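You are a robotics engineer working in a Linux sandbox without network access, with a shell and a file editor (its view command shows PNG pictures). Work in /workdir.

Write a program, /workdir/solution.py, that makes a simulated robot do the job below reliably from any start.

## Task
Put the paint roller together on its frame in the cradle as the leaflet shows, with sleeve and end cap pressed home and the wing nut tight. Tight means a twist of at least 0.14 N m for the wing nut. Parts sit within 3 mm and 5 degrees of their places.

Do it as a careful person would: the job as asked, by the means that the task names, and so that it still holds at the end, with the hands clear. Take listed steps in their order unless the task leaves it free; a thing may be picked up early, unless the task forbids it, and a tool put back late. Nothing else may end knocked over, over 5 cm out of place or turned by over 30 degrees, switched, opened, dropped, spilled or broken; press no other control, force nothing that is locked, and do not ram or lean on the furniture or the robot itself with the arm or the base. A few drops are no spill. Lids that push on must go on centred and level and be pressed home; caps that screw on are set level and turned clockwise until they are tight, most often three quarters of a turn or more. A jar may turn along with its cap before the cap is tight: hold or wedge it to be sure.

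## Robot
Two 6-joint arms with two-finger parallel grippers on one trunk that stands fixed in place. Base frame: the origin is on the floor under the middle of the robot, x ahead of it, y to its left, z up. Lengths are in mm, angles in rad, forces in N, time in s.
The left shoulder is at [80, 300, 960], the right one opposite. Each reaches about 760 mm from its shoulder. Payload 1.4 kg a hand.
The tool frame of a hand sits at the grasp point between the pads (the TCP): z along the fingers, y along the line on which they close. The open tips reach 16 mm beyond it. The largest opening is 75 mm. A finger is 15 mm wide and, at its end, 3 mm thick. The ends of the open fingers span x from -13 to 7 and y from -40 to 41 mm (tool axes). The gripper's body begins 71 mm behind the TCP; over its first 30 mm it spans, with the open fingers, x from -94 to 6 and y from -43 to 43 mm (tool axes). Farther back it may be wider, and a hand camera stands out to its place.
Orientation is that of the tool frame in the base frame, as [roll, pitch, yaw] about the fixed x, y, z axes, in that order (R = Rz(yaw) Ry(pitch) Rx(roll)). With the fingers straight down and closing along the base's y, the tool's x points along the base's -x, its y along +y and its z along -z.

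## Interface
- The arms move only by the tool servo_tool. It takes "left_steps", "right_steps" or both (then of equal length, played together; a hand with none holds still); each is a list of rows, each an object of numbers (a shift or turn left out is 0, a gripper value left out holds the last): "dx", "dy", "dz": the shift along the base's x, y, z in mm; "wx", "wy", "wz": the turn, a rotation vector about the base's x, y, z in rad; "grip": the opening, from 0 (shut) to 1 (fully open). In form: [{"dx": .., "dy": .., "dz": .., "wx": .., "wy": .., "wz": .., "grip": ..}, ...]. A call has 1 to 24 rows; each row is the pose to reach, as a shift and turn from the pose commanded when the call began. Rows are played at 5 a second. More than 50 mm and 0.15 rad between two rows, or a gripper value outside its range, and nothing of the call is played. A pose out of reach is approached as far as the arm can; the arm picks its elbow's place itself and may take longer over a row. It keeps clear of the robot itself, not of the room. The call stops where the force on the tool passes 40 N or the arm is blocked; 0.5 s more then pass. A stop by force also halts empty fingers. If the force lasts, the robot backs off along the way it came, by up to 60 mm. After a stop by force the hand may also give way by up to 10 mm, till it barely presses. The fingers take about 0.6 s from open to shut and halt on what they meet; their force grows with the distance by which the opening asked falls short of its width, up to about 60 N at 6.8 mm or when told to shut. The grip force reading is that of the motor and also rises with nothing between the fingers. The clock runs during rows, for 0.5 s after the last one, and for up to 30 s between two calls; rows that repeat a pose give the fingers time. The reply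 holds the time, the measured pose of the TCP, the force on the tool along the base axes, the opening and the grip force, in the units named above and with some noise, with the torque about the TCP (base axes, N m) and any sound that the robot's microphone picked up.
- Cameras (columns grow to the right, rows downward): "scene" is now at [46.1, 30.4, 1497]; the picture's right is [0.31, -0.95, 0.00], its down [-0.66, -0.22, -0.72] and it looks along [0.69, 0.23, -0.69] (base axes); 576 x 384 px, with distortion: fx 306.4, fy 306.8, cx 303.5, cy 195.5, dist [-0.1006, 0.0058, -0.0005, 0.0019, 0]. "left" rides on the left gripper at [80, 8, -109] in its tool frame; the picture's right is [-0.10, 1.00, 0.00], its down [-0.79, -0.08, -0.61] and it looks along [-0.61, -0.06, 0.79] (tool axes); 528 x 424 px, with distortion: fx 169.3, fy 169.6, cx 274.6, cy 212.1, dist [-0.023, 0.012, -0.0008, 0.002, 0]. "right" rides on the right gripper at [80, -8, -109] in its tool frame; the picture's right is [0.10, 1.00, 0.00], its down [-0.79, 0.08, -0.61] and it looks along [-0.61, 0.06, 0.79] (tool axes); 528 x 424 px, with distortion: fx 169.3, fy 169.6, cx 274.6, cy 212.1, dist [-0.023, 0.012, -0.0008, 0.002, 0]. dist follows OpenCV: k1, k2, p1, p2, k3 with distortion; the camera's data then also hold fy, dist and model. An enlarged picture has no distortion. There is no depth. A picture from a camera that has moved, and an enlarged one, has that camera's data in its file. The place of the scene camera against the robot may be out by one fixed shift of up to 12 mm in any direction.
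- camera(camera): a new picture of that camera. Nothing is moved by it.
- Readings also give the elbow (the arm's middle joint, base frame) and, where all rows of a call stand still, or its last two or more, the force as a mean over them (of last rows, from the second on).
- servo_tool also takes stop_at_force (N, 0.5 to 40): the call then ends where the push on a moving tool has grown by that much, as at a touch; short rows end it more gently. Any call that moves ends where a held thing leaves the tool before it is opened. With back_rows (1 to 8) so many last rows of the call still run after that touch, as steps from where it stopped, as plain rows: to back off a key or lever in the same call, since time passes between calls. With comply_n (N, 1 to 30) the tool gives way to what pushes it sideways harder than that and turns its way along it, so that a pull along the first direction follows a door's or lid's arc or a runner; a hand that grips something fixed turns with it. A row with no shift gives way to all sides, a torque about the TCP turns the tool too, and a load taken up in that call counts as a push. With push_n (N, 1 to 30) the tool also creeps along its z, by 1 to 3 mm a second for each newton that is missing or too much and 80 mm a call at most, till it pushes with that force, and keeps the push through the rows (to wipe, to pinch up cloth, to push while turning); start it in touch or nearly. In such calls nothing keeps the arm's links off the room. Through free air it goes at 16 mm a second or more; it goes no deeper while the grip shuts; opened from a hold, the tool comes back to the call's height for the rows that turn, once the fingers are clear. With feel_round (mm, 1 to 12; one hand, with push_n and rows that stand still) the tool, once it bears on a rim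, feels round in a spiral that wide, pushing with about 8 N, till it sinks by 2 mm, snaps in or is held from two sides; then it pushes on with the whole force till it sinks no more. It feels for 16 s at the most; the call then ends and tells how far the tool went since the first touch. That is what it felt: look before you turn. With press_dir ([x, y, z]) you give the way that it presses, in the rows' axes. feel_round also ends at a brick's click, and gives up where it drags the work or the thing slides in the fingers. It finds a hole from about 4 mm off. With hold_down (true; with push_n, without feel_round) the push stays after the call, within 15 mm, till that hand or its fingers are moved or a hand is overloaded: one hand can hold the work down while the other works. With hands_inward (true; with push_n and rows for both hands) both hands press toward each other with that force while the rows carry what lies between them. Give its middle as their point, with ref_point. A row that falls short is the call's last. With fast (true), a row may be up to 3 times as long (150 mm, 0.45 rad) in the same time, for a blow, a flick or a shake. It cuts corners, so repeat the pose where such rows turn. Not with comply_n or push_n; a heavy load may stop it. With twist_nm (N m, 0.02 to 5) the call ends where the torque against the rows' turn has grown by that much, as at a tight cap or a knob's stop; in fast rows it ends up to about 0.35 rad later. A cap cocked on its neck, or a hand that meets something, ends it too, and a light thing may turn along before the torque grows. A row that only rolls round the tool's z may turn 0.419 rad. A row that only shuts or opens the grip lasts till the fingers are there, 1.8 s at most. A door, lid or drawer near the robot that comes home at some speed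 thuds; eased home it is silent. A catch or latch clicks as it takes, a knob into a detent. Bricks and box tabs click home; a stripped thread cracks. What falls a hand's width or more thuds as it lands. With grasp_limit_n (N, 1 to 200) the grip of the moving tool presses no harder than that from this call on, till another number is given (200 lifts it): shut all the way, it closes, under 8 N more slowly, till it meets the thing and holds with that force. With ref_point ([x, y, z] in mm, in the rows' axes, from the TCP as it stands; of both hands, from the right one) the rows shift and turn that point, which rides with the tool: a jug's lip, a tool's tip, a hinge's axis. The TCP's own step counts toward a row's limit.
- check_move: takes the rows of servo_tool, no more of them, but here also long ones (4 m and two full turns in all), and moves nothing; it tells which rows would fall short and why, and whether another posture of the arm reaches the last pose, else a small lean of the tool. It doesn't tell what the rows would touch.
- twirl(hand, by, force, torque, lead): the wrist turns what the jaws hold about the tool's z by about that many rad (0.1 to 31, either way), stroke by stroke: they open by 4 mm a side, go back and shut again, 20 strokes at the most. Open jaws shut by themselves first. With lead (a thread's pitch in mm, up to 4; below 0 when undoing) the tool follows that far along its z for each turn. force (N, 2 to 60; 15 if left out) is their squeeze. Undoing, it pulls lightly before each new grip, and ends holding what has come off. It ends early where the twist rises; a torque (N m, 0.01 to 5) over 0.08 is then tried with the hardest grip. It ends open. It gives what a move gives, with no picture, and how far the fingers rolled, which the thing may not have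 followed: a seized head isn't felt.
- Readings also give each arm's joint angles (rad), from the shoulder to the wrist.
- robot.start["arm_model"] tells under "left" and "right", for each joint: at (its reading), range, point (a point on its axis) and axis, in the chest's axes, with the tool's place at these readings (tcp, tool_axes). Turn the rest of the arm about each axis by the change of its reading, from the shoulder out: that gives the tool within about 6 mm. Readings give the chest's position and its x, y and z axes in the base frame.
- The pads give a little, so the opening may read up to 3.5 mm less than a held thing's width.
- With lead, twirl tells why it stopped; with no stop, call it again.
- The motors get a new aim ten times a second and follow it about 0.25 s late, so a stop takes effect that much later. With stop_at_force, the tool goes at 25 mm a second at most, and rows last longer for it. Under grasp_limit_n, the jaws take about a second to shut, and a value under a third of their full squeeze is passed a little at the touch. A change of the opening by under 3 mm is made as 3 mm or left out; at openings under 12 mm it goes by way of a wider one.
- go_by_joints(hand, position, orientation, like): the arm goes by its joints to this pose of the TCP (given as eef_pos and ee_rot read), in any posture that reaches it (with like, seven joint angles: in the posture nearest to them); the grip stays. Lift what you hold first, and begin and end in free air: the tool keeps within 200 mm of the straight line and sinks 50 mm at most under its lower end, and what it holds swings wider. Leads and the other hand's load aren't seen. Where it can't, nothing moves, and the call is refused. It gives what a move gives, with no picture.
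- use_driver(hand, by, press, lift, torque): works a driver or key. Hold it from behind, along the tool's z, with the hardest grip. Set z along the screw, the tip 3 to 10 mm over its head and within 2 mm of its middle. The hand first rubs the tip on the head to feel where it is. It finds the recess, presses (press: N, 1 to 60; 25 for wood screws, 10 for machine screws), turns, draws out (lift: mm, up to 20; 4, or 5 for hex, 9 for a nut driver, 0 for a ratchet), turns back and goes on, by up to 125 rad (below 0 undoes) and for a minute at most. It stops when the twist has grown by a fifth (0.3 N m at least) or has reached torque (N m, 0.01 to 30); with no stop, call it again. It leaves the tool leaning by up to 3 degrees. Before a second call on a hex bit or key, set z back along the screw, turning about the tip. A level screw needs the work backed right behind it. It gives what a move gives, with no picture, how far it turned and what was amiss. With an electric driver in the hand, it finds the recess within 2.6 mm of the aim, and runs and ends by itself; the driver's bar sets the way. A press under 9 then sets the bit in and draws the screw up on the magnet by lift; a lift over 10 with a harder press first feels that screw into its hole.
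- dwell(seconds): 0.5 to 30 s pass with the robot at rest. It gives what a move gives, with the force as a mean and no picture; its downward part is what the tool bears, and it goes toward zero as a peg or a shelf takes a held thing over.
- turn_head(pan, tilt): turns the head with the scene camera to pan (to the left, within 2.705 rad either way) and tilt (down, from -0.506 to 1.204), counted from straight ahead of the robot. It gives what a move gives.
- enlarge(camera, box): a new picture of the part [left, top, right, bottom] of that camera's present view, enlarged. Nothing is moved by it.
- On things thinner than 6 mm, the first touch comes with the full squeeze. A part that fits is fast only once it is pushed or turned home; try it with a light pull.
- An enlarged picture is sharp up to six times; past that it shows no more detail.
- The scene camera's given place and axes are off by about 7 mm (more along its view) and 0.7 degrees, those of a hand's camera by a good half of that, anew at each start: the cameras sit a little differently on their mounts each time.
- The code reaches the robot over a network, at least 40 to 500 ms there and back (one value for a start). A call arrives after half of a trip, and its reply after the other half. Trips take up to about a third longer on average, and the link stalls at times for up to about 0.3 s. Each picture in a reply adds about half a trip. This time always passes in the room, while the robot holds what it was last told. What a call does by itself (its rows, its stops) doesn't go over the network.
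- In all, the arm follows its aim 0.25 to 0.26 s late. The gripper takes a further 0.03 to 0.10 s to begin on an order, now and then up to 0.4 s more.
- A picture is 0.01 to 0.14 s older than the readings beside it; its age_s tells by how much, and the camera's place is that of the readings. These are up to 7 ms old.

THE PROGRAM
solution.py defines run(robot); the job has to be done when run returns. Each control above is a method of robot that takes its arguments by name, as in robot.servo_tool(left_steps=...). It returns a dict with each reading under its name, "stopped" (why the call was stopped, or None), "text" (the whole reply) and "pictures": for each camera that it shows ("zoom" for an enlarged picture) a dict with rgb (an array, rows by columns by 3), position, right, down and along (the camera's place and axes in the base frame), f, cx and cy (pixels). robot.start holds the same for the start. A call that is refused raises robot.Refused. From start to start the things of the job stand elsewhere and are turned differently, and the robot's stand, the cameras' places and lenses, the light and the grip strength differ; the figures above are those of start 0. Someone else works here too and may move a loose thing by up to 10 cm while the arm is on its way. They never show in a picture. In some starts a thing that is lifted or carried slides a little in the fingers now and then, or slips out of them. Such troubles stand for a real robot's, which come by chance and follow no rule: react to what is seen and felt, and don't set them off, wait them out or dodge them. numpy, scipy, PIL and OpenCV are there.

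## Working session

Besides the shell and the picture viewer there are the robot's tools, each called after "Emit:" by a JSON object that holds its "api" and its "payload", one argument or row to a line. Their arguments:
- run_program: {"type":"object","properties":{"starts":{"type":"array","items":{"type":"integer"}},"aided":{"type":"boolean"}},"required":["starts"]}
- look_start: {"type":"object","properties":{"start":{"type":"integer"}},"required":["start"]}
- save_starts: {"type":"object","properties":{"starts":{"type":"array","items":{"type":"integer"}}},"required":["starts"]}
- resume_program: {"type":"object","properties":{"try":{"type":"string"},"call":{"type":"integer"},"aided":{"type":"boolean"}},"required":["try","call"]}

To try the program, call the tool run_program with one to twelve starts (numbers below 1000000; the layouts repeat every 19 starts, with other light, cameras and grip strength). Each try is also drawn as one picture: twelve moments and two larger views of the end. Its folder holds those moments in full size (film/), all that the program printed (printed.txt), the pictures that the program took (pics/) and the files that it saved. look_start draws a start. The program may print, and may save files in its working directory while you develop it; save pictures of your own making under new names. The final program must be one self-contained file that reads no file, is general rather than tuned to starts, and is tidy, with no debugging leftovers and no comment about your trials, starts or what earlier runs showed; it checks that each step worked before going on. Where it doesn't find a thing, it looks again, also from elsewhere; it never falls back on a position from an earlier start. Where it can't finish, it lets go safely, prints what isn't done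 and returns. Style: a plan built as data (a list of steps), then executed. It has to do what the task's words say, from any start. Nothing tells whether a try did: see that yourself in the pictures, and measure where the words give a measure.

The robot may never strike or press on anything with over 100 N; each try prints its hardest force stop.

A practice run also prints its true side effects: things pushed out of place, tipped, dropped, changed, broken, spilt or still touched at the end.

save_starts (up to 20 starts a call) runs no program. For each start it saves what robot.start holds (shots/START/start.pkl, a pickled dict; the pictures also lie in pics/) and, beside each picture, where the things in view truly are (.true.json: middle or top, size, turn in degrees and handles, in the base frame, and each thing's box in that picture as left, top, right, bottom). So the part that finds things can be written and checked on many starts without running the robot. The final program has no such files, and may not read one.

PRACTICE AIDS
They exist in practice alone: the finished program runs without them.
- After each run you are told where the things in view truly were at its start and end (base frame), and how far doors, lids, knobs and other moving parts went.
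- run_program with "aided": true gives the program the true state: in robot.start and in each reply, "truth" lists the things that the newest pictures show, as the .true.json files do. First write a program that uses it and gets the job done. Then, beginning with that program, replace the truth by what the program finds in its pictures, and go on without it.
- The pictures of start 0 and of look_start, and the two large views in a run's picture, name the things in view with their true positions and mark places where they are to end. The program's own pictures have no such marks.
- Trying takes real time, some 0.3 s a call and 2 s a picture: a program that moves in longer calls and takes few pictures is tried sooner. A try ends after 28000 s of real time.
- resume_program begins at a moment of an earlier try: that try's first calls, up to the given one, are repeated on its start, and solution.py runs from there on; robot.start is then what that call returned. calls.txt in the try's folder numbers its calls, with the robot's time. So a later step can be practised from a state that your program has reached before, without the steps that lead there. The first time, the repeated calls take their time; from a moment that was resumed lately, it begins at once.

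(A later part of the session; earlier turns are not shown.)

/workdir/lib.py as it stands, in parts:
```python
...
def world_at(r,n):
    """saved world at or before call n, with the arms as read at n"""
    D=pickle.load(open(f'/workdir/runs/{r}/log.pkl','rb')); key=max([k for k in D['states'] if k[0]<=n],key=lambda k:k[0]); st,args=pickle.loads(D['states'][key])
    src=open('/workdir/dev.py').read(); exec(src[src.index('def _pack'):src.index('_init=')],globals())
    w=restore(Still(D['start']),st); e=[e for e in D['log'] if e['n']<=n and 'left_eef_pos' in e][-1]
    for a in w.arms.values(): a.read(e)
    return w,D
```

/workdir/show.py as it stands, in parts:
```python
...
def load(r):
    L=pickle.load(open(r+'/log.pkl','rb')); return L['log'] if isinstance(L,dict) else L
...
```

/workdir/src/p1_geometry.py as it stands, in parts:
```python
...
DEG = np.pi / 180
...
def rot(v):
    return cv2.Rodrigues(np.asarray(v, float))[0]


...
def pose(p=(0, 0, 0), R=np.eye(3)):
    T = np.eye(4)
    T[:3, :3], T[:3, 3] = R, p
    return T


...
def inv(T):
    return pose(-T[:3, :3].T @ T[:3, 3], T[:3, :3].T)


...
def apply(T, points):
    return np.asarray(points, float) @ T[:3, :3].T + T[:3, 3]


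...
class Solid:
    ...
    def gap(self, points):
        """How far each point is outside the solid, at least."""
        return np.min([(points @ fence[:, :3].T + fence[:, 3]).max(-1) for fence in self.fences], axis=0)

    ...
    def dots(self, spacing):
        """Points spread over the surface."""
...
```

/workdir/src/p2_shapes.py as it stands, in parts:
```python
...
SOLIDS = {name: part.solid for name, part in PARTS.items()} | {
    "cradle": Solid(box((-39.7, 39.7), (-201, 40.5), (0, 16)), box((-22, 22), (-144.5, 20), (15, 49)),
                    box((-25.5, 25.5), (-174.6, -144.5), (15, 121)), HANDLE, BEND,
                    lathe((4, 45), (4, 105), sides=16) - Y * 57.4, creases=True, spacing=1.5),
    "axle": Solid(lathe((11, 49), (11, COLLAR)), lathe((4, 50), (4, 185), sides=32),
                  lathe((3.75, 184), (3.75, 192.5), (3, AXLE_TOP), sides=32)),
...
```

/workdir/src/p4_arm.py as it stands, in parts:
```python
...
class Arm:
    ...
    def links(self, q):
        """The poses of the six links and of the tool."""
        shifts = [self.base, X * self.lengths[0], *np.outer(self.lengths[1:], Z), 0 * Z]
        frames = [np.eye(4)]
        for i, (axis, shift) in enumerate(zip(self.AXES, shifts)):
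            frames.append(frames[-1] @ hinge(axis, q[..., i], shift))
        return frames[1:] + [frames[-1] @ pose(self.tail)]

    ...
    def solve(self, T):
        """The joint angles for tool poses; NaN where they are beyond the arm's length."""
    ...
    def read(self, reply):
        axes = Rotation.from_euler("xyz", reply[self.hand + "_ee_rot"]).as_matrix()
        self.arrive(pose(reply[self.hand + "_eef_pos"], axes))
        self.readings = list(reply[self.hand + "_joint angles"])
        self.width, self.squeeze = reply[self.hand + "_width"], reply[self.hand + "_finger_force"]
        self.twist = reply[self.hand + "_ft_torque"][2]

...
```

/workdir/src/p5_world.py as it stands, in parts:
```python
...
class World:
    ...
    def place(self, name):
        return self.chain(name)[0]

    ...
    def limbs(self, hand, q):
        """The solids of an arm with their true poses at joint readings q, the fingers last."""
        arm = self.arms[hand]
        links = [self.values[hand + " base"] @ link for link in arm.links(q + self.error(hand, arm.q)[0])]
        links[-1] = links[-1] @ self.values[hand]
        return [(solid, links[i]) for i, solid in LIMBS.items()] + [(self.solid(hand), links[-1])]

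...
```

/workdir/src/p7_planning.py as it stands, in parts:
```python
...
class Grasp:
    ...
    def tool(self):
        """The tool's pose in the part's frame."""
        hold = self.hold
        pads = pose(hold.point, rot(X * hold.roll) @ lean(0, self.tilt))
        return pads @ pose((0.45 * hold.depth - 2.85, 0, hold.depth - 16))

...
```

```bash
cd /workdir; cat lib.py; cat > t23.py <<'E'
import pickle,glob,sys,re,collections
for d in sorted(glob.glob('runs/%s_start*'%sys.argv[1])):
    try: D=pickle.load(open(d+'/log.pkl','rb'))
    except Exception as e: print(d,e); continue
    out=[]
    for e in D['log']:
        t=e.get('text','')
        for l in t.splitlines():
            if any(w in l for w in('leant','out of reach','meet the')): out.append((e['n'],e['tag'],l[:230]))
    print(d,len(out))
    for o in out[:4]: print('   ',o)
E
python3 t23.py 024
```

```text
import glob as _g
for _p in sorted(_g.glob('/workdir/src/p*.py')): exec(compile(open(_p).read(),_p,'exec'))
import pickle,sys,json,time
from PIL import Image, ImageDraw
from show import sheet
np.set_printoptions(precision=2,suppress=True,linewidth=170)
def start_of(st): return pickle.load(open(f'/workdir/shots/{st%19}/start.pkl','rb'))
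def truth_of(st):
    t=json.load(open(f'/workdir/shots/{st%19}/pics/000_scene.true.json')); t=t if isinstance(t,list) else t['things']
    return {x['name']:x for x in t}
class Still:
    def __init__(s,start): s.start=start
from show import load
TN={'hub':'roller hub','spacer tube':'spacer tube','sleeve':'roller sleeve','end cap':'roller end cap','bush':'brass bush','wing nut':'wing nut'}
def drawfit(fit,txt=''):
    o=fit.outline; im=Image.fromarray(o.picture.rgb); d=ImageDraw.Draw(im)
    if len(o):
        g,s=o.edges(2)
        for (u,v),gg,ss in zip(o.pixels,g,s): d.rectangle([u-.4,v-.4,u+.4,v+.4],fill=(0,255,0) if abs(gg)<1 and ss>.4 else (255,0,0))
    d.text((3,15),f'{fit.name} {fit.support:.2f} m {fit.merit:.2f} {txt}',fill=(255,0,255)); return im
def picof(e):
    cam=e['args']['camera']; return Picture(cam,e['pictures']['zoom' if e['name']=='enlarge' else cam])
def world_at(r,n):
    """saved world at or before call n, with the arms as read at n"""
    D=pickle.load(open(f'/workdir/runs/{r}/log.pkl','rb')); key=max([k for k in D['states'] if k[0]<=n],key=lambda k:k[0]); st,args=pickle.loads(D['states'][key])
    src=open('/workdir/dev.py').read(); exec(src[src.index('def _pack'):src.index('_init=')],globals())
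    w=restore(Still(D['start']),st); e=[e for e in D['log'] if e['n']<=n and 'left_eef_pos' in e][-1]
    for a in w.arms.values(): a.read(e)
    return w,D
runs/024_start19 0
runs/024_start20 0
runs/024_start21 0
runs/024_start22 1
    (1015, 'thread wing nut', "right hand out of reach, approached as far as the arm can: row 3 (row 3: the arm can't take that pose from this posture; short by 10.0 mm and 0.035 rad)")
runs/024_start24 0
runs/024_start28 0
runs/024_start29 0
runs/024_start30 0
runs/024_start31 0
runs/024_start32 0
runs/024_start33 0
runs/024_start34 13
    (542, 'pick wing nut', 'the right forearm leant on something, up to 6 N')
    (544, 'pick wing nut', 'the right forearm leant on something, up to 14 N')
    (545, 'pick wing nut', 'the right forearm leant on something, up to 17 N')
    (546, 'pick wing nut', 'the right forearm leant on something, up to 15 N')
```

```bash
cd /workdir; sed -n '/mount (wing nut)/,$p' runs/024_start34/notes.txt | head -50; cat runs/024_start34/printed.txt | tail -20; python3 - <<'E'
from lib import *
w,D=world_at('024_start34',545)
a=w.arms['right']; print(a.q/DEG, a.lengths, a.base)
for L in a.links(a.q): print(L[:3,3])
print(w.place('cradle'), w.place('wing nut'))
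for s,T in w.limbs('right',a.q):
    pts=apply(T,s.dots(10)); print([ (n,round(SOLIDS[n].gap(apply(inv(w.place(n)),pts)).min())) for n in SOLIDS if n in w.values], pts[:,2].min())
e=[e for e in D['log'] if e['n']==545][0]; print(e['text'])
E
```

```text
[536 t722] > mount (wing nut)
[536 t722] > survey ()
[539 t732]     choose = (r/14.5/-92,T[439. -10. 749.])
[539 t732] > pick (wing nut,r/14.5/-92,T[518. -72. 749.])
[556 t771]   unseen wing nut right
[556 t771] TROUBLE the wing nut has moved
[556 t771] > recover ()
[558 t780] > mount (wing nut)
[558 t780] > survey ()
[559 t780]   unseen wing nut scene
[560 t780]   unseen wing nut scene
[561 t780]     choose = (r/8*/116,T[439. -10. 749.])
[561 t780] > pick (wing nut,r/8*/116,T[526. -72. 749.])
[581 t823]    held [-0.27 -1.14  2.08  2.94  2.95 -0.49] w 12.50
[581 t823] > set_down (wing nut,T[439. -10. 749.])
[592 t838] > survey ()
[605 t843]   unseen wing nut scene
[627 t922] TROUBLE no hand can get at the wing nut
[627 t922] > recover ()
[627 t922] > mount (wing nut)
[627 t922] > survey ()
[628 t922] TROUBLE no hand can get at the wing nut
[628 t922] > recover ()
[628 t922] > mount (wing nut)
[628 t922] > survey ()
[629 t922] TROUBLE no hand can get at the wing nut
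[629 t922] > recover ()
[629 t922] > mount (wing nut)
[629 t922] > survey ()
[630 t922] TROUBLE no hand can get at the wing nut
[630 t922] > recover ()
mount: the wing nut has moved
mount: no hand can get at the wing nut
mount: no hand can get at the wing nut
mount: no hand can get at the wing nut
mount: no hand can get at the wing nut
Not done: mount wing nut
Not done: tighten
Not done: inspect
calls 630 pics 196 clock 921.5 real 1348
[ 22.    63.22  41.19  71.68  -3.75 105.36] [ 20.   263.95 252.23  74.01] [  60.1 -300.   960.1]
[  60.1 -300.   960.1]
[  78.64 -292.51  960.1 ]
[ 297.12 -204.22 1079.02]
[ 523.62 -112.69 1016.22]
[ 528.29 -110.81  942.39]
[ 528.29 -110.81  942.39]
[529.5 -53.  780.4]
[[  1.    -0.01   0.   611.1 ]
 [  0.01   1.     0.   -59.25]
 [  0.     0.     1.   740.  ]
 [  0.     0.     0.     1.  ]] [[ -0.    -0.98  -0.2  517.54]
 [  0.    -0.2    0.98 -71.68]
 [ -1.     0.     0.   748.86]
 [  0.     0.     0.     1.  ]]
[('hub', 275), ('spacer tube', 289), ('sleeve', 272), ('end cap', 277), ('bush', 289), ('wing nut', 264), ('cradle', 228), ('axle', 289), ('leaflet', 512)] 953.2343969640415
[('hub', 152), ('spacer tube', 82), ('sleeve', 66), ('end cap', 67), ('bush', 76), ('wing nut', 213), ('cradle', 105), ('axle', 77), ('leaflet', 297)] 970.8721404238133
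[('hub', 88), ('spacer tube', 25), ('sleeve', 9), ('end cap', 5), ('bush', 17), ('wing nut', 147), ('cradle', 43), ('axle', 24), ('leaflet', 218)] 904.2747675462937
[('hub', 31), ('spacer tube', 32), ('sleeve', 15), ('end cap', 26), ('bush', 38), ('wing nut', 84), ('cradle', 20), ('axle', 39), ('leaflet', 206)] 839.8678167648947
[('hub', 11), ('spacer tube', 18), ('sleeve', 0), ('end cap', 31), ('bush', 57), ('wing nut', 11), ('cradle', 11), ('axle', 25), ('leaflet', 179)] 761.3731415703943
clock: 755.2
left_eef_pos: [226.2, 322.2, 1008.7]
left_ee_rot: [3.14, 0.347, -3.138]
left_force: [1.6, 0.0, 0.4]
left_ft_torque: [-0.02, -0.03, -0.02]
left_width: 74.9
left_finger_force: 0.0
left_joint angles: [-0.145, -0.545, 0.0, 2.1, 1.243, 1.524, -0.134]
left_elbow: [-55.0, 283.0, 1185.9]
right_eef_pos: [529.5, -53.0, 780.4]
right_ee_rot: [3.093, -0.081, 1.691]
right_force: [-3.3, -0.4, 0.8]
right_ft_torque: [0.03, -0.04, -0.04]
right_width: 62.0
right_finger_force: 0.0
right_joint angles: [0.384, 1.105, 0.0, 0.958, 1.011, 1.504, 1.838]
right_elbow: [297.1, -204.0, 1079.0]
right joints allow a turn about the tool's z of: [0.175, -0.698]
the right forearm leant on something, up to 17 N
chest position: [-0.0, -0.0, 960.1]
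chest axes: [[1.0, 0.0, 0.0001], [0.0, 1.0, 0.0], [-0.0001, 0.0, 1.0]]
head pan, tilt: [0.0, 0.92]
```

```bash
cd /workdir; cat runs/024_start30/notes.txt | cut -c1-150 | grep -v stroke | head -150
```

```text
[0 t0] > get_ready ()
[8 t8] > calibrate (left)
[14 t25] > calibrate (right)
[20 t40] > make_room ()
[20 t40] > survey ()
[27 t40]     ease = 0.55
[27 t40]     ease = 0.55
[27 t40]     ease = 0.51
[27 t40]     ease = 0.55
[27 t40]     ease = 0.42
[27 t40]     ease = 0.24
[27 t40] > mount (hub)
[27 t40] > survey ()
[28 t40]     choose = (l/19.5/48,None)
[28 t40] > pick (hub,l/19.5/48,T[453.  99. 740.])
[30 t74]   unseen hub left
[30 t74] TROUBLE the hub isn't where it was
[30 t74] > recover ()
[31 t79] > mount (hub)
[31 t79] > survey ()
[32 t79]   unseen hub scene
[33 t79]   unseen hub scene
[34 t79]     choose = (l/19.5/48,None)
[34 t79] > pick (hub,l/19.5/48,T[478. 188. 740.])
[45 t95]    held [ 0.29 -0.2  -0.22 -0.57  0.51  0.47] w 36.00
[45 t95] > thread (hub)
[49 t104]   unseen hub left
[50 t104]    at [ -2.35   4.8  218.23] lean [ 1.36 -0.92] w 35.60
[53 t106]    at [ -0.65   2.8  197.12] lean [ 0.81 -0.45] w 35.60
[59 t112]    at [ -1.04  -0.73 197.47] lean [0.86 0.19] w 36.00
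[66 t119]    at [ -0.4   -0.82 197.78] lean [0.62 0.06] w 36.00
[69 t121]    at [  0.     0.38 197.46] lean [ 0.51 -0.34] w 36.00
[72 t124]    at [ -0.28   0.74 184.18] lean [ 2.13 -0.75] w 36.00
[73 t130]     thread = (left,right)
[73 t130] > leave (hub)
[77 t135]     measure = 0.07
[77 t135] > mount (spacer tube)
[77 t135] > survey ()
[80 t144]     choose = (l/52/48,None)
[80 t144] > pick (spacer tube,l/52/48,T[587. 371. 740.])
[97 t166]    held [ 0.46 -0.09 -1.72  0.29  1.6  -0.01] w 21.10
[97 t166] > thread (spacer tube)
[102 t175]    at [ -1.51   7.86 226.67] lean [-0.95  0.21] w 21.10
[105 t178]    at [ -0.98   1.08 204.  ] lean [-0.23  0.12] w 21.10
[113 t186]    at [ -1.27  -2.86 199.08] lean [0.27 0.6 ] w 21.10
[117 t189]    at [ -0.3   -0.2  199.03] lean [ 0.01 -0.04] w 21.10
[120 t192]    at [ -0.75   0.31 184.34] lean [ 1.74 -0.51] w 21.10
[121 t197]     thread = (left,right)
[121 t197] > leave (spacer tube)
[125 t201]     measure = 0.14
[125 t201] > mount (sleeve)
[125 t201] > survey ()
[128 t211]     choose = (l/60/88,None)
[128 t211] > pick (sleeve,l/60/88,T[579. 303. 768.])
[139 t228]    held [ 0.36 -0.08 -1.58 -0.04 -0.52 -0.2 ] w 55.40
[139 t228] > thread (sleeve)
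[145 t241]    at [ -3.54   2.63 220.21] lean [1.06 0.11] w 55.40
[148 t246]    at [-2.67 -0.1  84.32] lean [ 0.76 -0.27] w 55.40
[162 t261]    at [-2.1  -1.34 85.34] lean [0.36 0.03] w 55.40
[166 t264]    at [-1.04  0.75 80.89] lean [ 0.59 -0.16] w 55.40
[169 t266]    at [-0.51 -0.24 82.6 ] lean [0.19 0.01] w 55.40
[172 t269]    at [-1.63  0.55 74.18] lean [0.7  0.04] w 55.40
[172 t269]     thread = (left,right)
[172 t269] > leave (sleeve)
[176 t274]     measure = 9.96
[176 t274] > press (sleeve,42)
[181 t280]    at [-0.33 -0.17 72.87] lean [-1.44  1.51] w 41.90
[184 t283]    at [-0.36 -0.28 72.84] lean [-1.41  1.56] w 41.90
[193 t292]    at [-0.36 -0.29 72.85] lean [-1.41  1.56] w 41.90
[197 t296]     measure = 0.87
[200 t299]     measure = 0.66
[200 t299] > mount (end cap)
[200 t299] > survey ()
[203 t309]     choose = (l/22.5/48,None)
[203 t309] > pick (end cap,l/22.5/48,T[447. -45. 740.])
[216 t327]    held [ 0.11 -0.09  0.34 -0.28 -0.14 -0.06] w 44.60
[216 t327] > thread (end cap)
[221 t335]    at [ -2.69   2.94 223.06] lean [0.81 0.17] w 44.60
[224 t338]    at [ -0.73   2.83 203.16] lean [0.11 0.05] w 44.60
[230 t344]    at [ -0.06  -0.74 199.26] lean [0.27 0.78] w 44.60
[233 t346]    at [  0.13  -0.25 198.05] lean [0.2  0.44] w 44.60
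[236 t349]    at [ -0.32   0.03 181.99] lean [ 1.76 -0.39] w 44.60
[237 t352]     thread = (left,right)
[237 t352] > leave (end cap)
[241 t354]     measure = 1.25
[241 t354] > press (end cap,24)
[246 t359]    at [ -0.11   0.11 149.85] lean [-0.59 -0.04] w 28.40
[249 t362]    at [ -0.12   0.14 149.87] lean [-0.53 -0.09] w 24.40
[253 t365]    at [ -0.13   0.14 149.88] lean [-0.48 -0.08] w 24.40
[256 t367]    at [ -0.14   0.14 149.88] lean [-0.45 -0.09] w 24.40
[260 t371]     measure = 0.41
[263 t374]     measure = 0.42
[263 t374] > mount (bush)
[263 t374] > survey ()
[266 t384]     choose = (l/9/44,None)
[266 t384] > pick (bush,l/9/44,T[533. 160. 740.])
[281 t403]    held [-0.42  0.14  0.71 -0.14  0.52 -0.14] w 20.50
[281 t403] > thread (bush)
[285 t411]   unseen bush left
[286 t411]    at [  0.47   3.32 219.96] lean [ 6.15 -2.1 ] w 20.10
[289 t414]    at [ -1.06   0.46 193.75] lean [0.03 0.02] w 20.10
[295 t420]    at [ -0.79  -0.68 200.45] lean [-1.12  0.49] w 20.10
[309 t435]    at [ -0.86  -0.22 198.96] lean [-1.15  0.69] w 20.10
[323 t449]    at [ -0.8   -0.05 198.48] lean [-3.07  0.9 ] w 20.10
[337 t464]    at [ -1.61   1.32 197.9 ] lean [-3.13  0.98] w 20.10
[351 t479]    at [ -2.32   0.24 197.14] lean [-2.99  1.2 ] w 20.10
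[365 t494]    at [ -2.57   0.29 196.81] lean [-3.03  1.08] w 20.10
[380 t511]   unseen bush right
[380 t511]    at [ -0.71   0.52 192.35] lean [-3.45  1.09] w 20.10
[383 t513]    at [ -0.46   0.06 187.42] lean [-2.87  1.09] w 20.10
[397 t529]    at [ -2.86   0.63 199.2 ] lean [-2.95  0.76] w 20.10
[411 t544]    at [ -2.59   0.83 197.59] lean [-2.89  0.89] w 20.10
[425 t559]    at [ -2.84  -0.15 198.57] lean [-2.76  1.04] w 20.10
[439 t574]    at [ -2.28   0.74 197.73] lean [-2.76  0.82] w 20.10
[453 t589]    at [ -2.29   0.43 197.45] lean [-2.77  0.9 ] w 20.10
[467 t604]    at [ -2.4    0.37 196.95] lean [-2.72  0.94] w 20.10
[482 t621]    at [ -0.95   0.39 178.49] lean [-1.45  0.71] w 20.10
[483 t624]     thread = (left,right)
[483 t624] > leave (bush)
[487 t626]     measure = 0.37
[487 t626] > mount (wing nut)
[487 t626] > survey ()
[490 t637]     choose = (r/14.5/68,None)
[490 t637] > pick (wing nut,r/14.5/68,T[537. -61. 749.])
[502 t654]    held [ 0.01 -0.21 -1.52 -0.29 -1.01  1.32] w 38.60
[502 t654] > thread (wing nut)
[508 t667]    at [ -2.8   -0.33 221.59] lean [1.03 0.8 ] w 38.60
[511 t670]    at [ -2.63   2.51 206.33] lean [0.63 0.8 ] w 38.60
[525 t685]    at [  1.3   -0.8  197.52] lean [0.98 1.16] w 38.60
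[539 t700]    at [  2.07   0.64 198.33] lean [-0.43  0.32] w 38.60
[548 t709]    at [ -0.15   1.55 199.72] lean [-0.87 -0.24] w 38.60
[562 t724]    at [  1.17   0.21 198.7 ] lean [-1.05 -0.37] w 38.60
[576 t739]    at [  0.82   0.73 198.6 ] lean [-1.18 -0.26] w 38.60
[590 t754]    at [  1.34   0.92 199.24] lean [-1.25 -0.5 ] w 38.60
[605 t772]    at [  0.02  -0.13 192.65] lean [-0.52 -0.01] w 38.60
[605 t772]     thread = (right,left)
[605 t772] > leave (wing nut)
[609 t775]     measure = 7.50
[609 t775] > tighten ()
[609 t775]     swivel = (left,1.40,-1.48,0.79)
[757 t1117] STOP stopped in row 18 (left hand): the held thing left the tool; the commanded pose is now the measured one
[768 t1132] > inspect ()
[771 t1138]     measure = -0.35
[772 t1138]     measure = -0.86
[773 t1138]     measure = 0.44
[774 t1138]     measure = 9.30
[774 t1138] TROUBLE the bush is 9 mm off its place
[774 t1138] > recover ()
[774 t1138] > inspect ()
[775 t1138]     measure = -0.60
```

```bash
cd /workdir; for s in 19 21; do echo == $s; cat runs/024_start$s/notes.txt | cut -c1-150 | grep -v stroke | tail -42; done; cat t13.py
```

```text
== 19
[537 t809]    at [ -9.1    2.73 193.53] lean [-4.11  2.89] w 44.70
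[551 t827]    at [-10.5    2.77 193.51] lean [-3.87  2.95] w 44.70
[566 t847]    at [ -7.94   1.93 193.49] lean [-5.13  2.99] w 44.70
[569 t851]    at [ -7.3    2.71 193.63] lean [-5.07  3.06] w 44.70
[583 t869]   unseen end cap right
[583 t869]    at [-11.17   3.78 192.48] lean [-4.11  3.24] w 44.50
[583 t869] Traceback (most recent call last):
  File "solution.py", line 1978, in run
    else: _run(REC)
          ~~~~^^^^^
  File "solution.py", line 1882, in run
    undone = execute(World(robot), PLAN)
  File "solution.py", line 1868, in execute
    step(world, *details)
    ~~~~^^^^^^^^^^^^^^^^^
  File "solution.py", line 1952, in g
    try: r=f(w,*a,**k)
           ~^^^^^^^^^^
  File "solution.py", line 1763, in mount
    cameras = thread(world, name)[1:]
              ~~~~~~^^^^^^^^^^^^^
  File "solution.py", line 1952, in g
    try: r=f(w,*a,**k)
           ~^^^^^^^^^^
  File "solution.py", line 1570, in thread
    align(world, name, cameras, heading, part.mouth + 4, tolerance)
    ~~~~~^^^^^^^^^^^^^^^^^^^^^^^^^^^^^^^^^^^^^^^^^^^^^^^^^^^^^^^^^^
  File "solution.py", line 1542, in align
    world.arms[hand].settle(goal, world.values[name][:3, 3], tolerance)
    ~~~~~~~~~~~~~~~~~~~~~~~^^^^^^^^^^^^^^^^^^^^^^^^^^^^^^^^^^^^^^^^^^^^
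  File "solution.py", line 682, in settle
    step[used] = np.linalg.lstsq(J[:, used], miss, rcond=None)[0]
                 ~~~~~~~~~~~~~~~^^^^^^^^^^^^^^^^^^^^^^^^^^^^^^
    x, resids, rank, s = _umath_linalg.lstsq(a, b, rcond,
                         ~~~~~~~~~~~~~~~~~~~^^^^^^^^^^^^^
                                             signature=signature)
                                             ^^^^^^^^^^^^^^^^^^^^
    raise LinAlgError("SVD did not converge in Linear Least Squares")
numpy.linalg.LinAlgError: SVD did not converge in Linear Least Squares

== 21
[481 t655]    at [ -5.82  -3.24 193.26] lean [-3.5  -1.57] w 20.90
[495 t671]    at [ -4.84  -2.79 193.17] lean [-3.93 -2.35] w 20.90
[510 t690]    at [ -6.72  -3.95 193.27] lean [-5.   -1.82] w 20.90
[513 t692]    at [ -6.3   -4.49 193.39] lean [-5.12 -1.88] w 20.90
[527 t708]   unseen bush left
[527 t708]    at [-17.64 -10.58 186.87] lean [-2.6  -0.98] w 20.90
[527 t708] Traceback (most recent call last):
  File "solution.py", line 1978, in run
    else: _run(REC)
          ~~~~^^^^^
  File "solution.py", line 1882, in run
    undone = execute(World(robot), PLAN)
  File "solution.py", line 1868, in execute
    step(world, *details)
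    ~~~~^^^^^^^^^^^^^^^^^
  File "solution.py", line 1952, in g
    try: r=f(w,*a,**k)
           ~^^^^^^^^^^
  File "solution.py", line 1763, in mount
    cameras = thread(world, name)[1:]
              ~~~~~~^^^^^^^^^^^^^
  File "solution.py", line 1952, in g
    try: r=f(w,*a,**k)
           ~^^^^^^^^^^
  File "solution.py", line 1570, in thread
    align(world, name, cameras, heading, part.mouth + 4, tolerance)
    ~~~~~^^^^^^^^^^^^^^^^^^^^^^^^^^^^^^^^^^^^^^^^^^^^^^^^^^^^^^^^^^
  File "solution.py", line 1542, in align
    world.arms[hand].settle(goal, world.values[name][:3, 3], tolerance)
    ~~~~~~~~~~~~~~~~~~~~~~~^^^^^^^^^^^^^^^^^^^^^^^^^^^^^^^^^^^^^^^^^^^^
  File "solution.py", line 682, in settle
    step[used] = np.linalg.lstsq(J[:, used], miss, rcond=None)[0]
                 ~~~~~~~~~~~~~~~^^^^^^^^^^^^^^^^^^^^^^^^^^^^^^
    x, resids, rank, s = _umath_linalg.lstsq(a, b, rcond,
                         ~~~~~~~~~~~~~~~~~~~^^^^^^^^^^^^^
                                             signature=signature)
                                             ^^^^^^^^^^^^^^^^^^^^
    raise LinAlgError("SVD did not converge in Linear Least Squares")
numpy.linalg.LinAlgError: SVD did not converge in Linear Least Squares

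exec(open('lib.py').read())
LEAF={0:(86,81),1:(73,56),3:(110,13),4:(107,-71),5:(141,23),6:(114,31),7:(146,-95),8:(120,25),10:(155,22),12:(143,-34),13:(154,56),14:(154,-59)}
def true_world(st):
    w=World(Still(start_of(st))); tr=truth_of(st); c=np.array(tr['roller frame']['centre'])+[0,100,0]; c[2]=740
    w.put('cradle',None,pose(c),np.zeros(6)); w.put('axle','cradle',np.eye(4),np.zeros(6)); w.table=c[:2]+[[-247,-410],[375,492]]
    w.put('leaflet',None,pose(c+[*LEAF.get(st,(140,0)),0]),np.zeros(6))
    for n,p in PARTS.items():
        t=tr[TN[n]]; T=p.rests()[1 if t['tilt']>45 else 0][0]; T=turn(Z*(t['yaw']-90)*DEG)@T; mid=apply(T,Z*p.height/2)
        w.put(n,None,pose(np.r_[(t['centre']-mid)[:2],740])@T,np.zeros(6))
    for h,y in (('left',1),('right',-1)): w.arms[h].q=w.arms[h].solve(pose((230,y*320,1010),lean(0,20*DEG)))
    return w
def sh(n,g): return f"{n[:4]} {g.hand[0]}{PARTS[n].holds.index(g.hold)} b{g.tilt/DEG:.0f}"
if __name__=='__main__':
  for st in eval(sys.argv[1]):
    w=true_world(st); print(st,w.place('axle')[:2,3],end=': ')
    for n,p in PARTS.items():
        t0=time.time()
        try:
            tk=reaches(w,n,w.place(n)); g,S=choose(w,n,tk); m=mounting(w,n,g)
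            print(f"{sh(n,g)} m{tk[g][0]:.2f}",f"+{m[0]:.2f} drop{m[2]-p.seat:.0f}" if S is None else f'STAGE {angle(S[:3,2],Z)/DEG:.0f}',f'{time.time()-t0:.0f}s',end=' | ',flush=True)
        except Trouble as e: print(n,'FAIL',end=' | ')
        w.put(n,'axle',pose(Z*p.seat),np.zeros(6))
    print()
```

```bash
cd /workdir; cat > t24.py <<'E'
from lib import *
run,a,b,hand=sys.argv[1],int(sys.argv[2]),int(sys.argv[3]),sys.argv[4]
w,D=world_at(run,a); arm=w.arms[hand]
def Q(e): arm.read(e); return arm.q.copy()
prev=None; paim=None
for e in D['log']:
    if 'left_eef_pos' not in e: continue
    if e['n']>b: break
    q=Q(e)
    if e['n']>=a and e['name']=='servo_tool' and hand+'_steps' in e['args']:
        rows=e['args'][hand+'_steps']; S=arm.tool(paim)
        A=[arm.solve(pose(S[:3,3]+[r['dx'],r['dy'],r['dz']],rot([r['wx'],r['wy'],r['wz']])@S[:3,:3])) for r in rows]
        print(e['n'],len(rows),'kick',((A[0]-prev)*1e3).round(0),'end',((A[-1]-prev)*1e3).round(1),'moved',((q-prev)*1e3).round(1))
    prev=q
    if e['name']=='servo_tool': paim=e['aim'][hand]
print(q/DEG)
E
python3 t24.py 024_start30 290 345 left
```

```text
290 3 kick [ -1. -62.   0. -36.  -1.  -1.] end [-0.6 -5.1  0.3 -1.5 -1.2 -1. ] moved [ 0.4 -8.6 -3.  -3.5  0.3  0.3]
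291 3 kick [-0.  0.  0. 27. 22. -0.] end [-0.   0.   0.   2.   1.2 -0. ] moved [ 0.6 -0.7  2.   4.7  1.5  0.4]
292 3 kick [  0.   0.   0. -35.  24.   0.] end [-0.  -0.   0.  -1.4  1.5 -0. ] moved [-0.5  0.2 -0.5 -7.8  3.7 -0.3]
293 3 kick [ 0. -0. -0. 29.  0. 28.] end [ 0.  -0.  -0.   2.7  0.   3.4] moved [ 0.6 -0.7  1.   2.5  0.7  5.1]
296 3 kick [ -1.  38.  -0.   1. -28.  -1.] end [-0.9  1.3 -0.1  1.3 -3.9 -1. ] moved [-1.1  1.6  0.2  0.2 -5.9 -0.7]
297 3 kick [ 0. 37.  0. -0.  0. 23.] end [-0.   1.   0.  -0.  -0.   1.1] moved [ 0.9  0.7 -0.3  1.6 -0.6  1.3]
298 3 kick [  0.   0.   0.   0.  23. -17.] end [ 0.   0.   0.   0.   1.3 -0.3] moved [ 0.1  0.3 -0.6  0.4  0.8 -2. ]
299 3 kick [ 0.  0. -0.  0. 22. -0.] end [ 0.   0.  -0.   0.   0.8  0. ] moved [-0.1 -0.4  1.  -0.6 -0.1 -0. ]
300 3 kick [ 0.  0.  0.  0. 24.  0.] end [ 0.   0.   0.   0.   0.7 -0. ] moved [-0.5 -0.1  0.2 -0.1 -0.3 -0.3]
301 3 kick [  0.   0.   0.   0.   0. -17.] end [ 0.   0.   0.   0.  -0.  -0.4] moved [ 0.3 -0.7  2.2 -2.4  0.7 -1.1]
302 3 kick [ 0.  0.  0. -0. -0. 20.] end [-0. -0.  0. -0. -0.  0.] moved [ 0.2 -0.2  0.3 -0.1  0.1  0.1]
303 3 kick [  0.   0.  -0.   0.   0. -17.] end [ 0.   0.   0.   0.  -0.  -0.6] moved [ 0.5  0.   0.3 -0.3  1.6 -0.3]
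304 3 kick [ -0.  -0.   0.  -0.  -0. -17.] end [-0.  -0.   0.  -0.  -0.  -0.2] moved [-0.4  1.7 -3.5  3.9 -1.8 -1.6]
305 3 kick [  0.  -0.  -0. -30.   0.   0.] end [ 0.   0.  -0.  -0.9  0.   0. ] moved [-0.1 -0.4  0.7 -0.3 -0.1 -0. ]
306 3 kick [ -0.  -0.   0. -34.  -0.  -0.] end [-0.  -0.   0.  -1.1 -0.  -0. ] moved [ 0.1 -0.   0.6 -5.6  0.1  0. ]
307 3 kick [ 0.  0. -0. 27.  0. -0.] end [ 0.   0.  -0.   1.4 -0.  -0. ] moved [ 0.1 -0.2  0.8  1.5  0.1  0.1]
310 3 kick [-1. -2.  1.  1. -0. 32.] end [-0.6 -2.2  1.2  1.1 -0.4  3.3] moved [ 0.6  0.5  0.2 -1.   1.8  9.8]
311 3 kick [-0. -0. -0. 26. 28. -0.] end [-0.  -0.   0.   0.8  1.1 -0. ] moved [-0.3 -1.   0.8  2.3  4.8 -0.2]
312 3 kick [  0.   0.   0.  -0. -25.  -0.] end [ 0.   0.   0.  -0.  -1.7  0. ] moved [-1.1 -0.2  0.4 -0.2 -1.  -0. ]
313 3 kick [  0.  -0.   0.   0. -30.   0.] end [ 0.   0.  -0.   0.  -2.8  0. ] moved [ 0.4 -0.4  2.2 -2.8 -6.4 -0.4]
314 3 kick [ -0.  -0.  -0.   0.  -0. -25.] end [-0. -0. -0.  0. -0. -3.] moved [ 0.   0.6 -1.2  1.7  0.5 -1.3]
315 3 kick [  0.   0.   0.   0.   0. -24.] end [ 0.   0.   0.   0.   0.  -1.7] moved [-0.4  0.2 -0.4  0.2 -1.5 -2.3]
316 3 kick [  0.  -0.   0.  -0.   0. -22.] end [ 0.   0.   0.   0.   0.  -0.9] moved [ 0.2 -1.1  2.8 -2.6  0.7 -1.2]
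317 3 kick [ -0.   0.   0.  -0.  -0. -21.] end [ 0.   0.   0.  -0.  -0.  -0.3] moved [ 0.1  0.2 -0.  -0.2  0.6 -1.3]
318 3 kick [ 0. -0.  0. -0. -0. 22.] end [ 0.  -0.   0.  -0.   0.   0.8] moved [ 0.2  0.8 -1.6  2.8 -0.4  1.5]
319 3 kick [  0.  -0.   0. -32.  24.   0.] end [ 0.  -0.   0.  -1.3  0.5  0. ] moved [-0.1  0.7 -1.4 -0.3  1.9 -0.1]
320 3 kick [ 0.  0.  0.  0.  0. 25.] end [0. 0. 0. 0. 0. 2.] moved [ 0.6 -0.7  1.8 -2.2  2.6  5.1]
321 3 kick [ 0.  0.  0.  0.  0. 21.] end [0.  0.  0.  0.  0.  0.8] moved [-0.8  0.4 -0.9  1.4 -2.6 -0.5]
324 3 kick [ 0. -2.  1. 32.  0. 21.] end [ 0.2 -2.1  0.7  3.5  0.1  0.2] moved [0.2 0.2 0.2 2.5 0.9 0.8]
325 3 kick [  0.   0.   0.  31. -22.  -0.] end [ 0.   0.   0.   1.6 -0.5  0. ] moved [ 0.1  0.7 -2.2  7.5 -2.   0.1]
326 3 kick [  0.  -0. -27.  -0.  -0. -26.] end [ 0.   0.  -1.2 -0.   0.  -2.3] moved [ 0.4 -0.2  0.2  0.2 -0.  -6.5]
327 3 kick [  0.  -0. -31.  -0.   0. -20.] end [ 0.  -0.  -1.4  0.   0.  -0.9] moved [ 0.1 -0.6  1.6 -1.9  0.6 -1.3]
328 3 kick [ -0.   0. -34.   0.  -0.  -0.] end [-0.  -0.  -1.3  0.  -0.   0. ] moved [ 0.7 -0.1  0.1 -0.   0.5  0.4]
329 3 kick [  0.  -0. -37.  -0.  25.   0.] end [ 0.  -0.  -1.3 -0.   0.8 -0. ] moved [ 0.2  0.2 -0.4  0.2  5.2  0.1]
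330 3 kick [  0.  -0. -40.  -0.  -0.  33.] end [ 0.  -0.  -1.2 -0.   0.   4.5] moved [-0.5  0.3 -1.8  0.2 -1.3  7.1]
331 3 kick [ 0.  0. -0.  0.  0. 25.] end [ 0.   0.  -0.   0.   0.   1.2] moved [-0.6  0.2 -0.5  1.3  1.   1. ]
332 3 kick [  0.   0.   0.   0. -26.   0.] end [ 0.   0.   0.   0.  -1.8  0. ] moved [-0.4  1.1 -1.1  0.9 -8.  -0.9]
333 3 kick [ -0.  -0.   0.  -0.  22. -28.] end [-0.  -0.   0.  -0.   0.6 -3.1] moved [ 0.4 -1.4  3.7 -3.9  2.5 -7.9]
334 3 kick [ 0.  0.  0.  0.  0. 26.] end [0.  0.  0.  0.  0.  1.1] moved [-1.3  0.9 -3.8  4.8 -0.3  2.5]
335 3 kick [  0.  -0. -40.   0. -24.   0.] end [-0.  -0.  -1.1 -0.  -1.7  0. ] moved [ 1.5  0.5 -1.9 -0.6 -3.6  0.3]
338 3 kick [-1. -3.  4. -2. 26. -1.] end [-1.  -3.   3.9 -1.8  1.  -0.6] moved [-0.3 -1.1  2.5 -1.4  5.5  0.5]
339 3 kick [  0.   0.   0.   0.  -0. -19.] end [ 0.   0.   0.   0.  -0.  -0.6] moved [-0.3 -0.8  2.3 -2.4 -0.5 -2.3]
340 3 kick [-0. -0. -0.  0. -0. 26.] end [ 0.  -0.   0.   0.  -0.   1.3] moved [-0.1  0.7 -1.2  1.5 -0.6  1.3]
341 3 kick [ 0. -0. -0.  0.  0. 24.] end [ 0.  -0.  -0.   0.   0.   0.3] moved [ 0.2 -0.2  0.3 -0.1  0.1  0.1]
342 3 kick [ -0.  -0.   0.  -0.   0. -17.] end [-0.  -0.   0.  -0.  -0.  -0.4] moved [ 0.6  0.3 -0.2 -0.1  0.9 -1. ]
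343 3 kick [ 0.  0.  0.  0. 20. -0.] end [0.  0.  0.  0.  0.5 0. ] moved [-0.1 -0.4  0.7 -0.3 -0.1 -0. ]
344 3 kick [-0. -0.  0. -0. 21.  0.] end [-0.  -0.   0.  -0.   0.4 -0. ] moved [-0.7  0.1  0.2 -0.3 -0.5 -0.4]
345 3 kick [ 0.  0.  0.  0.  0. 29.] end [0.  0.  0.  0.  0.  1.6] moved [ 0.3  0.5 -0.9  1.2  0.1  5.6]
[-20.65  37.52  58.32  36.82  -1.44   0.55]
```

```bash
cd /workdir; grep -n -B4 -A8 "STOP" runs/024_start29/notes.txt | cut -c1-170 | head -90; grep -c . runs/024_start*/notes.txt; grep -h "left the tool" runs/0*/notes.txt | wc -l;  grep  "left the tool" runs/024*/notes.txt | cut -c1-110
```

```text
40-[150 t248] > mount (sleeve)
41-[150 t248] > survey ()
42-[153 t258]     choose = (l/60/68,None)
43-[153 t258] > pick (sleeve,l/60/68,T[647. 272. 768.])
44:[197 t321] STOP stopped in row 6 (left hand): the held thing left the tool; the commanded pose is now the measured one
45-[197 t321] TROUBLE stopped in row 6 (left hand): the held thing left the tool; the commanded pose is now the measured one
46-[197 t321] > recover ()
47-[202 t332] > mount (sleeve)
48-[202 t332] > survey ()
49-[204 t332]     choose = (l/92*/60,T[440. 272. 740.])
50-[204 t332] > pick (sleeve,l/92*/60,T[723. 296. 768.])
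51-[249 t413]    held [ 2.62 -1.61 -2.12 -0.16 -1.17  2.86] w 15.80
52-[249 t413] > set_down (sleeve,T[440. 272. 740.])
--
89-[383 t593]    at [  0.36   0.17 150.13] lean [-0.09 -0.14] w 24.20
90-[387 t598]     measure = 1.33
91-[391 t603]     measure = 1.32
92-[395 t608]     measure = 1.34
93:[397 t612] STOP stopped in row 4 (left hand): the arm was blocked (hand on something outside); the commanded pose is now the measured one
94-[399 t612]     measure = 1.08
95-[403 t617]     measure = 1.46
96-[403 t617] > mount (bush)
97-[403 t617] > survey ()
98-[407 t629]     choose = (l/9/40,None)
99-[407 t629] > pick (bush,l/9/40,T[517. 166. 740.])
100:[412 t639] STOP stopped in row 3 (left hand): the force on the tool passed its limit at 40 N (the readings are from after the stop); the commanded pose is now the mea
101-[412 t639] TROUBLE stopped in row 3 (left hand): the force on the tool passed its limit at 40 N (the readings are from after the stop); the commanded pose is now the 
102-[412 t639] > recover ()
103-[415 t646] > mount (bush)
104-[415 t646] > survey ()
105-[416 t646]     choose = (l/9/40,None)
106-[416 t646] > pick (bush,l/9/40,T[517. 166. 740.])
107-[426 t662]    held [-0.2   0.21  0.54  0.02  0.81 -0.2 ] w 20.80
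108-[426 t662] > thread (bush)
--
116-[448 t690] > mount (wing nut)
117-[448 t690] > survey ()
118-[451 t701]     choose = (l/14.5/-88,T[440.  -9. 749.])
119-[451 t701] > pick (wing nut,l/14.5/-88,T[390. 131. 749.])
120:[464 t724] STOP stopped in row 6 (left hand): the held thing left the tool; the commanded pose is now the measured one
121-[464 t724] TROUBLE stopped in row 6 (left hand): the held thing left the tool; the commanded pose is now the measured one
122-[464 t724] > recover ()
123-[469 t733] > mount (wing nut)
124-[469 t733] > survey ()
125-[471 t733]     choose = (l/14.5/40,None)
126-[471 t733] > pick (wing nut,l/14.5/40,T[382. 128. 740.])
127-[488 t757]    held [-0.26 -0.21  0.62 -0.99  0.63 -0.73] w 38.80
128-[488 t757] > thread (wing nut)
runs/024_start19/notes.txt:140
runs/024_start20/notes.txt:168
runs/024_start21/notes.txt:141
runs/024_start22/notes.txt:208
runs/024_start24/notes.txt:80
runs/024_start28/notes.txt:185
runs/024_start29/notes.txt:201
runs/024_start30/notes.txt:199
runs/024_start31/notes.txt:132
runs/024_start32/notes.txt:139
runs/024_start33/notes.txt:201
runs/024_start34/notes.txt:135
5
runs/024_start29/notes.txt:[197 t321] STOP stopped in row 6 (left hand): the held thing left the tool; the com
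runs/024_start29/notes.txt:[197 t321] TROUBLE stopped in row 6 (left hand): the held thing left the tool; the 
runs/024_start29/notes.txt:[464 t724] STOP stopped in row 6 (left hand): the held thing left the tool; the com
runs/024_start29/notes.txt:[464 t724] TROUBLE stopped in row 6 (left hand): the held thing left the tool; the 
runs/024_start30/notes.txt:[757 t1117] STOP stopped in row 18 (left hand): the held thing left the tool; the c
```

```bash
cd /workdir; for s in 33 20; do echo == $s; grep -v "stroke\|ease" runs/024_start$s/notes.txt | cut -c1-130 | awk '/   at /{c++; if(c%3) next} {print}' | sed -n '30,125p'; done
```

```text
== 33
[244 t370]     thread = (left,right)
[244 t370] > leave (spacer tube)
[248 t374]     measure = 0.05
[248 t374] > mount (sleeve)
[248 t374] > survey ()
[251 t384]     choose = (l/60/-52,T[377.  14. 740.])
[251 t384] > pick (sleeve,l/60/-52,T[642. 116. 768.])
[266 t408]    held [ 0.3   0.11 -0.16  0.05 -0.08 -0.47] w 55.40
[266 t408] > set_down (sleeve,T[377.  14. 740.])
[274 t424] > survey ()
[278 t433]     choose = (l/60/40,None)
[278 t433] > pick (sleeve,l/60/40,T[376.  14. 740.])
[289 t452]    held [ 0.42 -0.3   1.73 -0.31 -0.53  0.15] w 54.60
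[289 t452] > thread (sleeve)
[294 t460]    at [ -2.73  -0.04 223.86] lean [ 0.7  -0.02] w 54.60
[305 t473]    at [-0.4   0.02 72.33] lean [ 0.56 -0.45] w 54.60
[305 t473]     thread = (left,right)
[305 t473] > leave (sleeve)
[309 t478]     measure = 9.94
[309 t478] > press (sleeve,42)
[321 t489]    at [-0.22 -0.09 72.52] lean [ 0.78 -0.97] w 42.90
[325 t494]     measure = -0.26
[328 t497]     measure = 0.21
[328 t497] > mount (end cap)
[328 t497] > survey ()
[331 t506]     choose = (l/22.5/36,None)
[331 t506] > pick (end cap,l/22.5/36,T[496. 253. 740.])
[341 t520]    held [ 0.04  0.    0.34 -0.   -0.32  0.42] w 43.20
[341 t520] > thread (end cap)
[358 t541]    at [ -0.3    1.36 196.51] lean [-0.19 -0.56] w 43.20
[366 t551]     thread = (left,right)
[366 t551] > leave (end cap)
[370 t554]     measure = 1.49
[370 t554] > press (end cap,24)
[375 t559]    at [ -0.03   0.02 150.12] lean [-0.42  0.08] w 36.10
[385 t570]     measure = 1.51
[389 t574]     measure = 1.37
[391 t579] STOP stopped in row 5 (left hand): the arm was blocked (hand on something outside); the commanded pose is now the measu
[393 t579]     measure = 1.55
[395 t583] STOP stopped in row 4 (left hand): the arm was blocked (hand on something outside); the commanded pose is now the measu
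[397 t583]     measure = 1.44
[401 t588]     measure = 1.49
[401 t588] > mount (bush)
[401 t588] > survey ()
[405 t599]     choose = (l/9/48,None)
[405 t599] > pick (bush,l/9/48,T[ 442. -255.  740.])
[439 t644]    held [ 0.19 -0.01  0.23 -0.19  0.59 -0.22] w 21.10
[439 t644] > thread (bush)
[444 t653]    at [  1.39   1.28 214.76] lean [ 1.02 -0.71] w 21.10
[463 t673]    at [  0.12   0.71 198.78] lean [ 0.09 -0.54] w 20.80
[471 t683]     thread = (left,right)
[471 t683] > leave (bush)
[475 t686]     measure = 1.58
[475 t686] > mount (wing nut)
[475 t686] > survey ()
[478 t696]     choose = (r/8.5/132,T[397.  14. 749.])
[478 t696] > pick (wing nut,r/8.5/132,T[500.  21. 749.])
[511 t752]    held [ 0.02  0.48  1.42  1.69  0.76 -1.16] w 38.70
[511 t752] > set_down (wing nut,T[397.  14. 749.])
[516 t758] STOP stopped in row 3 (right hand): the force on the tool passed its limit at 40 N (the readings are from after the sto
[516 t758] TROUBLE stopped in row 3 (right hand): the force on the tool passed its limit at 40 N (the readings are from after the 
[516 t758] > recover ()
[518 t762] > put_back (wing nut)
[518 t762] > set_down (wing nut,T[397.  14. 749.])
[527 t778] > mount (wing nut)
[527 t778] > survey ()
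[531 t778]     choose = (l/14.5/88,None)
[531 t778] > pick (wing nut,l/14.5/88,T[396.  10. 749.])
[551 t813]    held [-0.41 -0.22 -0.71 -1.12 -1.05  0.06] w 38.70
[551 t813] > thread (wing nut)
[557 t826]    at [  1.81   2.38 215.1 ] lean [1.05 0.53] w 38.70
[588 t864]    at [  0.39   2.83 193.98] lean [0.74 0.23] w 38.70
[630 t913]    at [ -7.88   6.76 197.97] lean [0.2  0.59] w 38.70
[662 t951]    at [-14.55  10.11 187.43] lean [ 1.13 -0.01] w 38.70
[704 t1000]    at [-34.36  20.35 203.4 ] lean [-0.46  0.91] w 38.70
[746 t1048]    at [-51.62  31.67 202.89] lean [-0.24  1.91] w 38.70
[778 t1087]    at [-64.23  41.5  205.48] lean [-0.72  2.15] w 38.70
[820 t1135]    at [-83.7   53.38 208.28] lean [-2.11  3.52] w 38.70
[863 t1186]    at [-109.05   73.29  176.  ] lean [-0.92  4.33] w 38.70
[894 t1222]    at [-112.52   84.19  193.75] lean [-9.08  4.54] w 38.70
[936 t1271]    at [-116.75   81.65  194.28] lean [-11.23   4.95] w 38.70
[966 t1310] TROUBLE the wing nut doesn't go on
[966 t1310] > recover ()
[967 t1312] > put_back (wing nut)
[967 t1312] > set_down (wing nut,T[397. -16. 749.])
[967 t1312] TROUBLE a place is out of the left arm's reach
[967 t1312] > recover ()
[968 t1315] > put_back (wing nut)
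[968 t1315] > set_down (wing nut,T[397. -16. 749.])
[968 t1315] TROUBLE a place is out of the left arm's reach
[968 t1315] > recover ()
[969 t1318] > put_back (wing nut)
[969 t1318] > set_down (wing nut,T[397. -16. 749.])
[969 t1318] TROUBLE a place is out of the left arm's reach
[969 t1318] > recover ()
[970 t1320] > put_back (wing nut)
== 20
[212 t303] > mount (sleeve)
[212 t303] > survey ()
[215 t313]     choose = (l/60/80,None)
[215 t313] > pick (sleeve,l/60/80,T[427. 267. 768.])
[229 t332]    held [-2.05  0.2   2.78  0.24  0.77  0.08] w 55.40
[229 t332] > thread (sleeve)
[247 t359]    at [-0.64 -1.09 78.62] lean [-0.08  0.06] w 55.40
[258 t368]    at [-0.26  0.21 71.96] lean [-0.04  0.48] w 55.40
[258 t368]     thread = (left,right)
[258 t368] > leave (sleeve)
[262 t373]     measure = 9.98
[262 t373] > press (sleeve,42)
[278 t390]    at [-0.24  0.26 72.71] lean [-1.7   3.84] w 43.40
[285 t397]     measure = 5.13
[289 t402]     measure = 2.03
[291 t406] STOP stopped in row 5 (left hand): the arm was blocked (hand on something outside); the commanded pose is now the measu
[293 t406]     measure = 0.86
[296 t409]     measure = 75.15
[296 t409] TROUBLE the sleeve isn't home
[296 t409] > recover ()
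[300 t420] > press (sleeve,42)
[304 t429]   unseen stack left
[305 t429]   unseen stack right
[307 t432]   unseen stack left
[308 t432]   unseen stack right
[308 t432]    at [ -0.03   0.08 137.75] lean [ 0.55 -0.23] w 43.40
[315 t440]   unseen stack left
[316 t440]   unseen stack right
[319 t444]   unseen stack right
[320 t444]     measure = 0.61
[323 t446]     measure = 1.63
[323 t446] TROUBLE the sleeve isn't home
[323 t446] > recover ()
[326 t457] > press (sleeve,42)
[334 t469]    at [-0.82  0.33 64.06] lean [-2.41  1.  ] w 43.40
[344 t479]     measure = -0.06
[346 t482]   unseen stack left
[347 t482]     measure = -0.06
[347 t482] > mount (end cap)
[347 t482] > survey ()
[350 t492]     choose = (l/22.5/44,None)
[350 t492] > pick (end cap,l/22.5/44,T[ 540. -129.  740.])
[395 t551]   unseen end cap left
[395 t551]    held [ 9.58 -0.58  8.43 -0.77 -2.1   0.95] w 43.70
[395 t551] > thread (end cap)
[403 t564]    at [ -1.44  -0.99 199.16] lean [ 1.02 -0.82] w 43.20
[445 t611]    at [ -3.08   0.72 197.21] lean [ 3.04 -1.71] w 43.20
[487 t657]    at [ -0.31   1.54 199.49] lean [ 1.15 -1.05] w 43.20
[503 t677]     thread = (left,right)
[503 t677] > leave (end cap)
[507 t680]     measure = 0.31
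[507 t680] > press (end cap,24)
[516 t695]    at [ -0.14  -0.18 148.98] lean [-0.32  0.1 ] w 23.40
[535 t720] STOP stopped in row 9 (right hand): the force on the tool passed its limit at 40 N (the readings are from after the sto
[535 t720] TROUBLE stopped in row 9 (right hand): the force on the tool passed its limit at 40 N (the readings are from after the 
[535 t720] > recover ()
[536 t723] > press (end cap,24)
[538 t728] Traceback (most recent call last):
  File "solution.py", line 1978, in run
    else: _run(REC)
          ~~~~^^^^^
  File "solution.py", line 1882, in run
    undone = execute(World(robot), PLAN)
  File "solution.py", line 1868, in execute
    step(world, *details)
    ~~~~^^^^^^^^^^^^^^^^^
  File "solution.py", line 1952, in g
    try: r=f(w,*a,**k)
           ~^^^^^^^^^^
  File "solution.py", line 1774, in press
    hand, cameras = touch(world, name, width)
                    ~~~~~^^^^^^^^^^^^^^^^^^^^
  File "solution.py", line 1618, in touch
    look_at_work(world, cameras, name)
    ~~~~~~~~~~~~^^^^^^^^^^^^^^^^^^^^^^
  File "solution.py", line 1952, in g
    try: r=f(w,*a,**k)
           ~^^^^^^^^^^
  File "solution.py", line 1435, in look_at_work
    see_stack(world, picture)
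    ~~~~~~~~~^^^^^^^^^^^^^^^^
  File "solution.py", line 1422, in see_stack
    found = world.see(picture, "stack", [("axle", np.eye(4), [0.8, 0.8, 0.5, 0.008, 0.008, 0], 150 * Z)], 0.35)
  File "solution.py", line 1937, in _s
    r=_see(s,pic,name,*a,**k)
  File "solution.py", line 886, in see
    fit = self.match(picture, name, guesses)
  File "solution.py", line 1929, in _m
    f=_match(s,pic,name,g)
  File "solution.py", line 870, in match
    trials += [(score, first, guess, T, cov) for score, first in outline.search(cov)]
                                                                 ~~~~~~~~~~~~~~^^^^^
  File "solution.py", line 432, in search
    rng, spread = np.random.default_rng(0), root(cov)
                                            ~~~~^^^^^
  File "solution.py", line 86, in root
```

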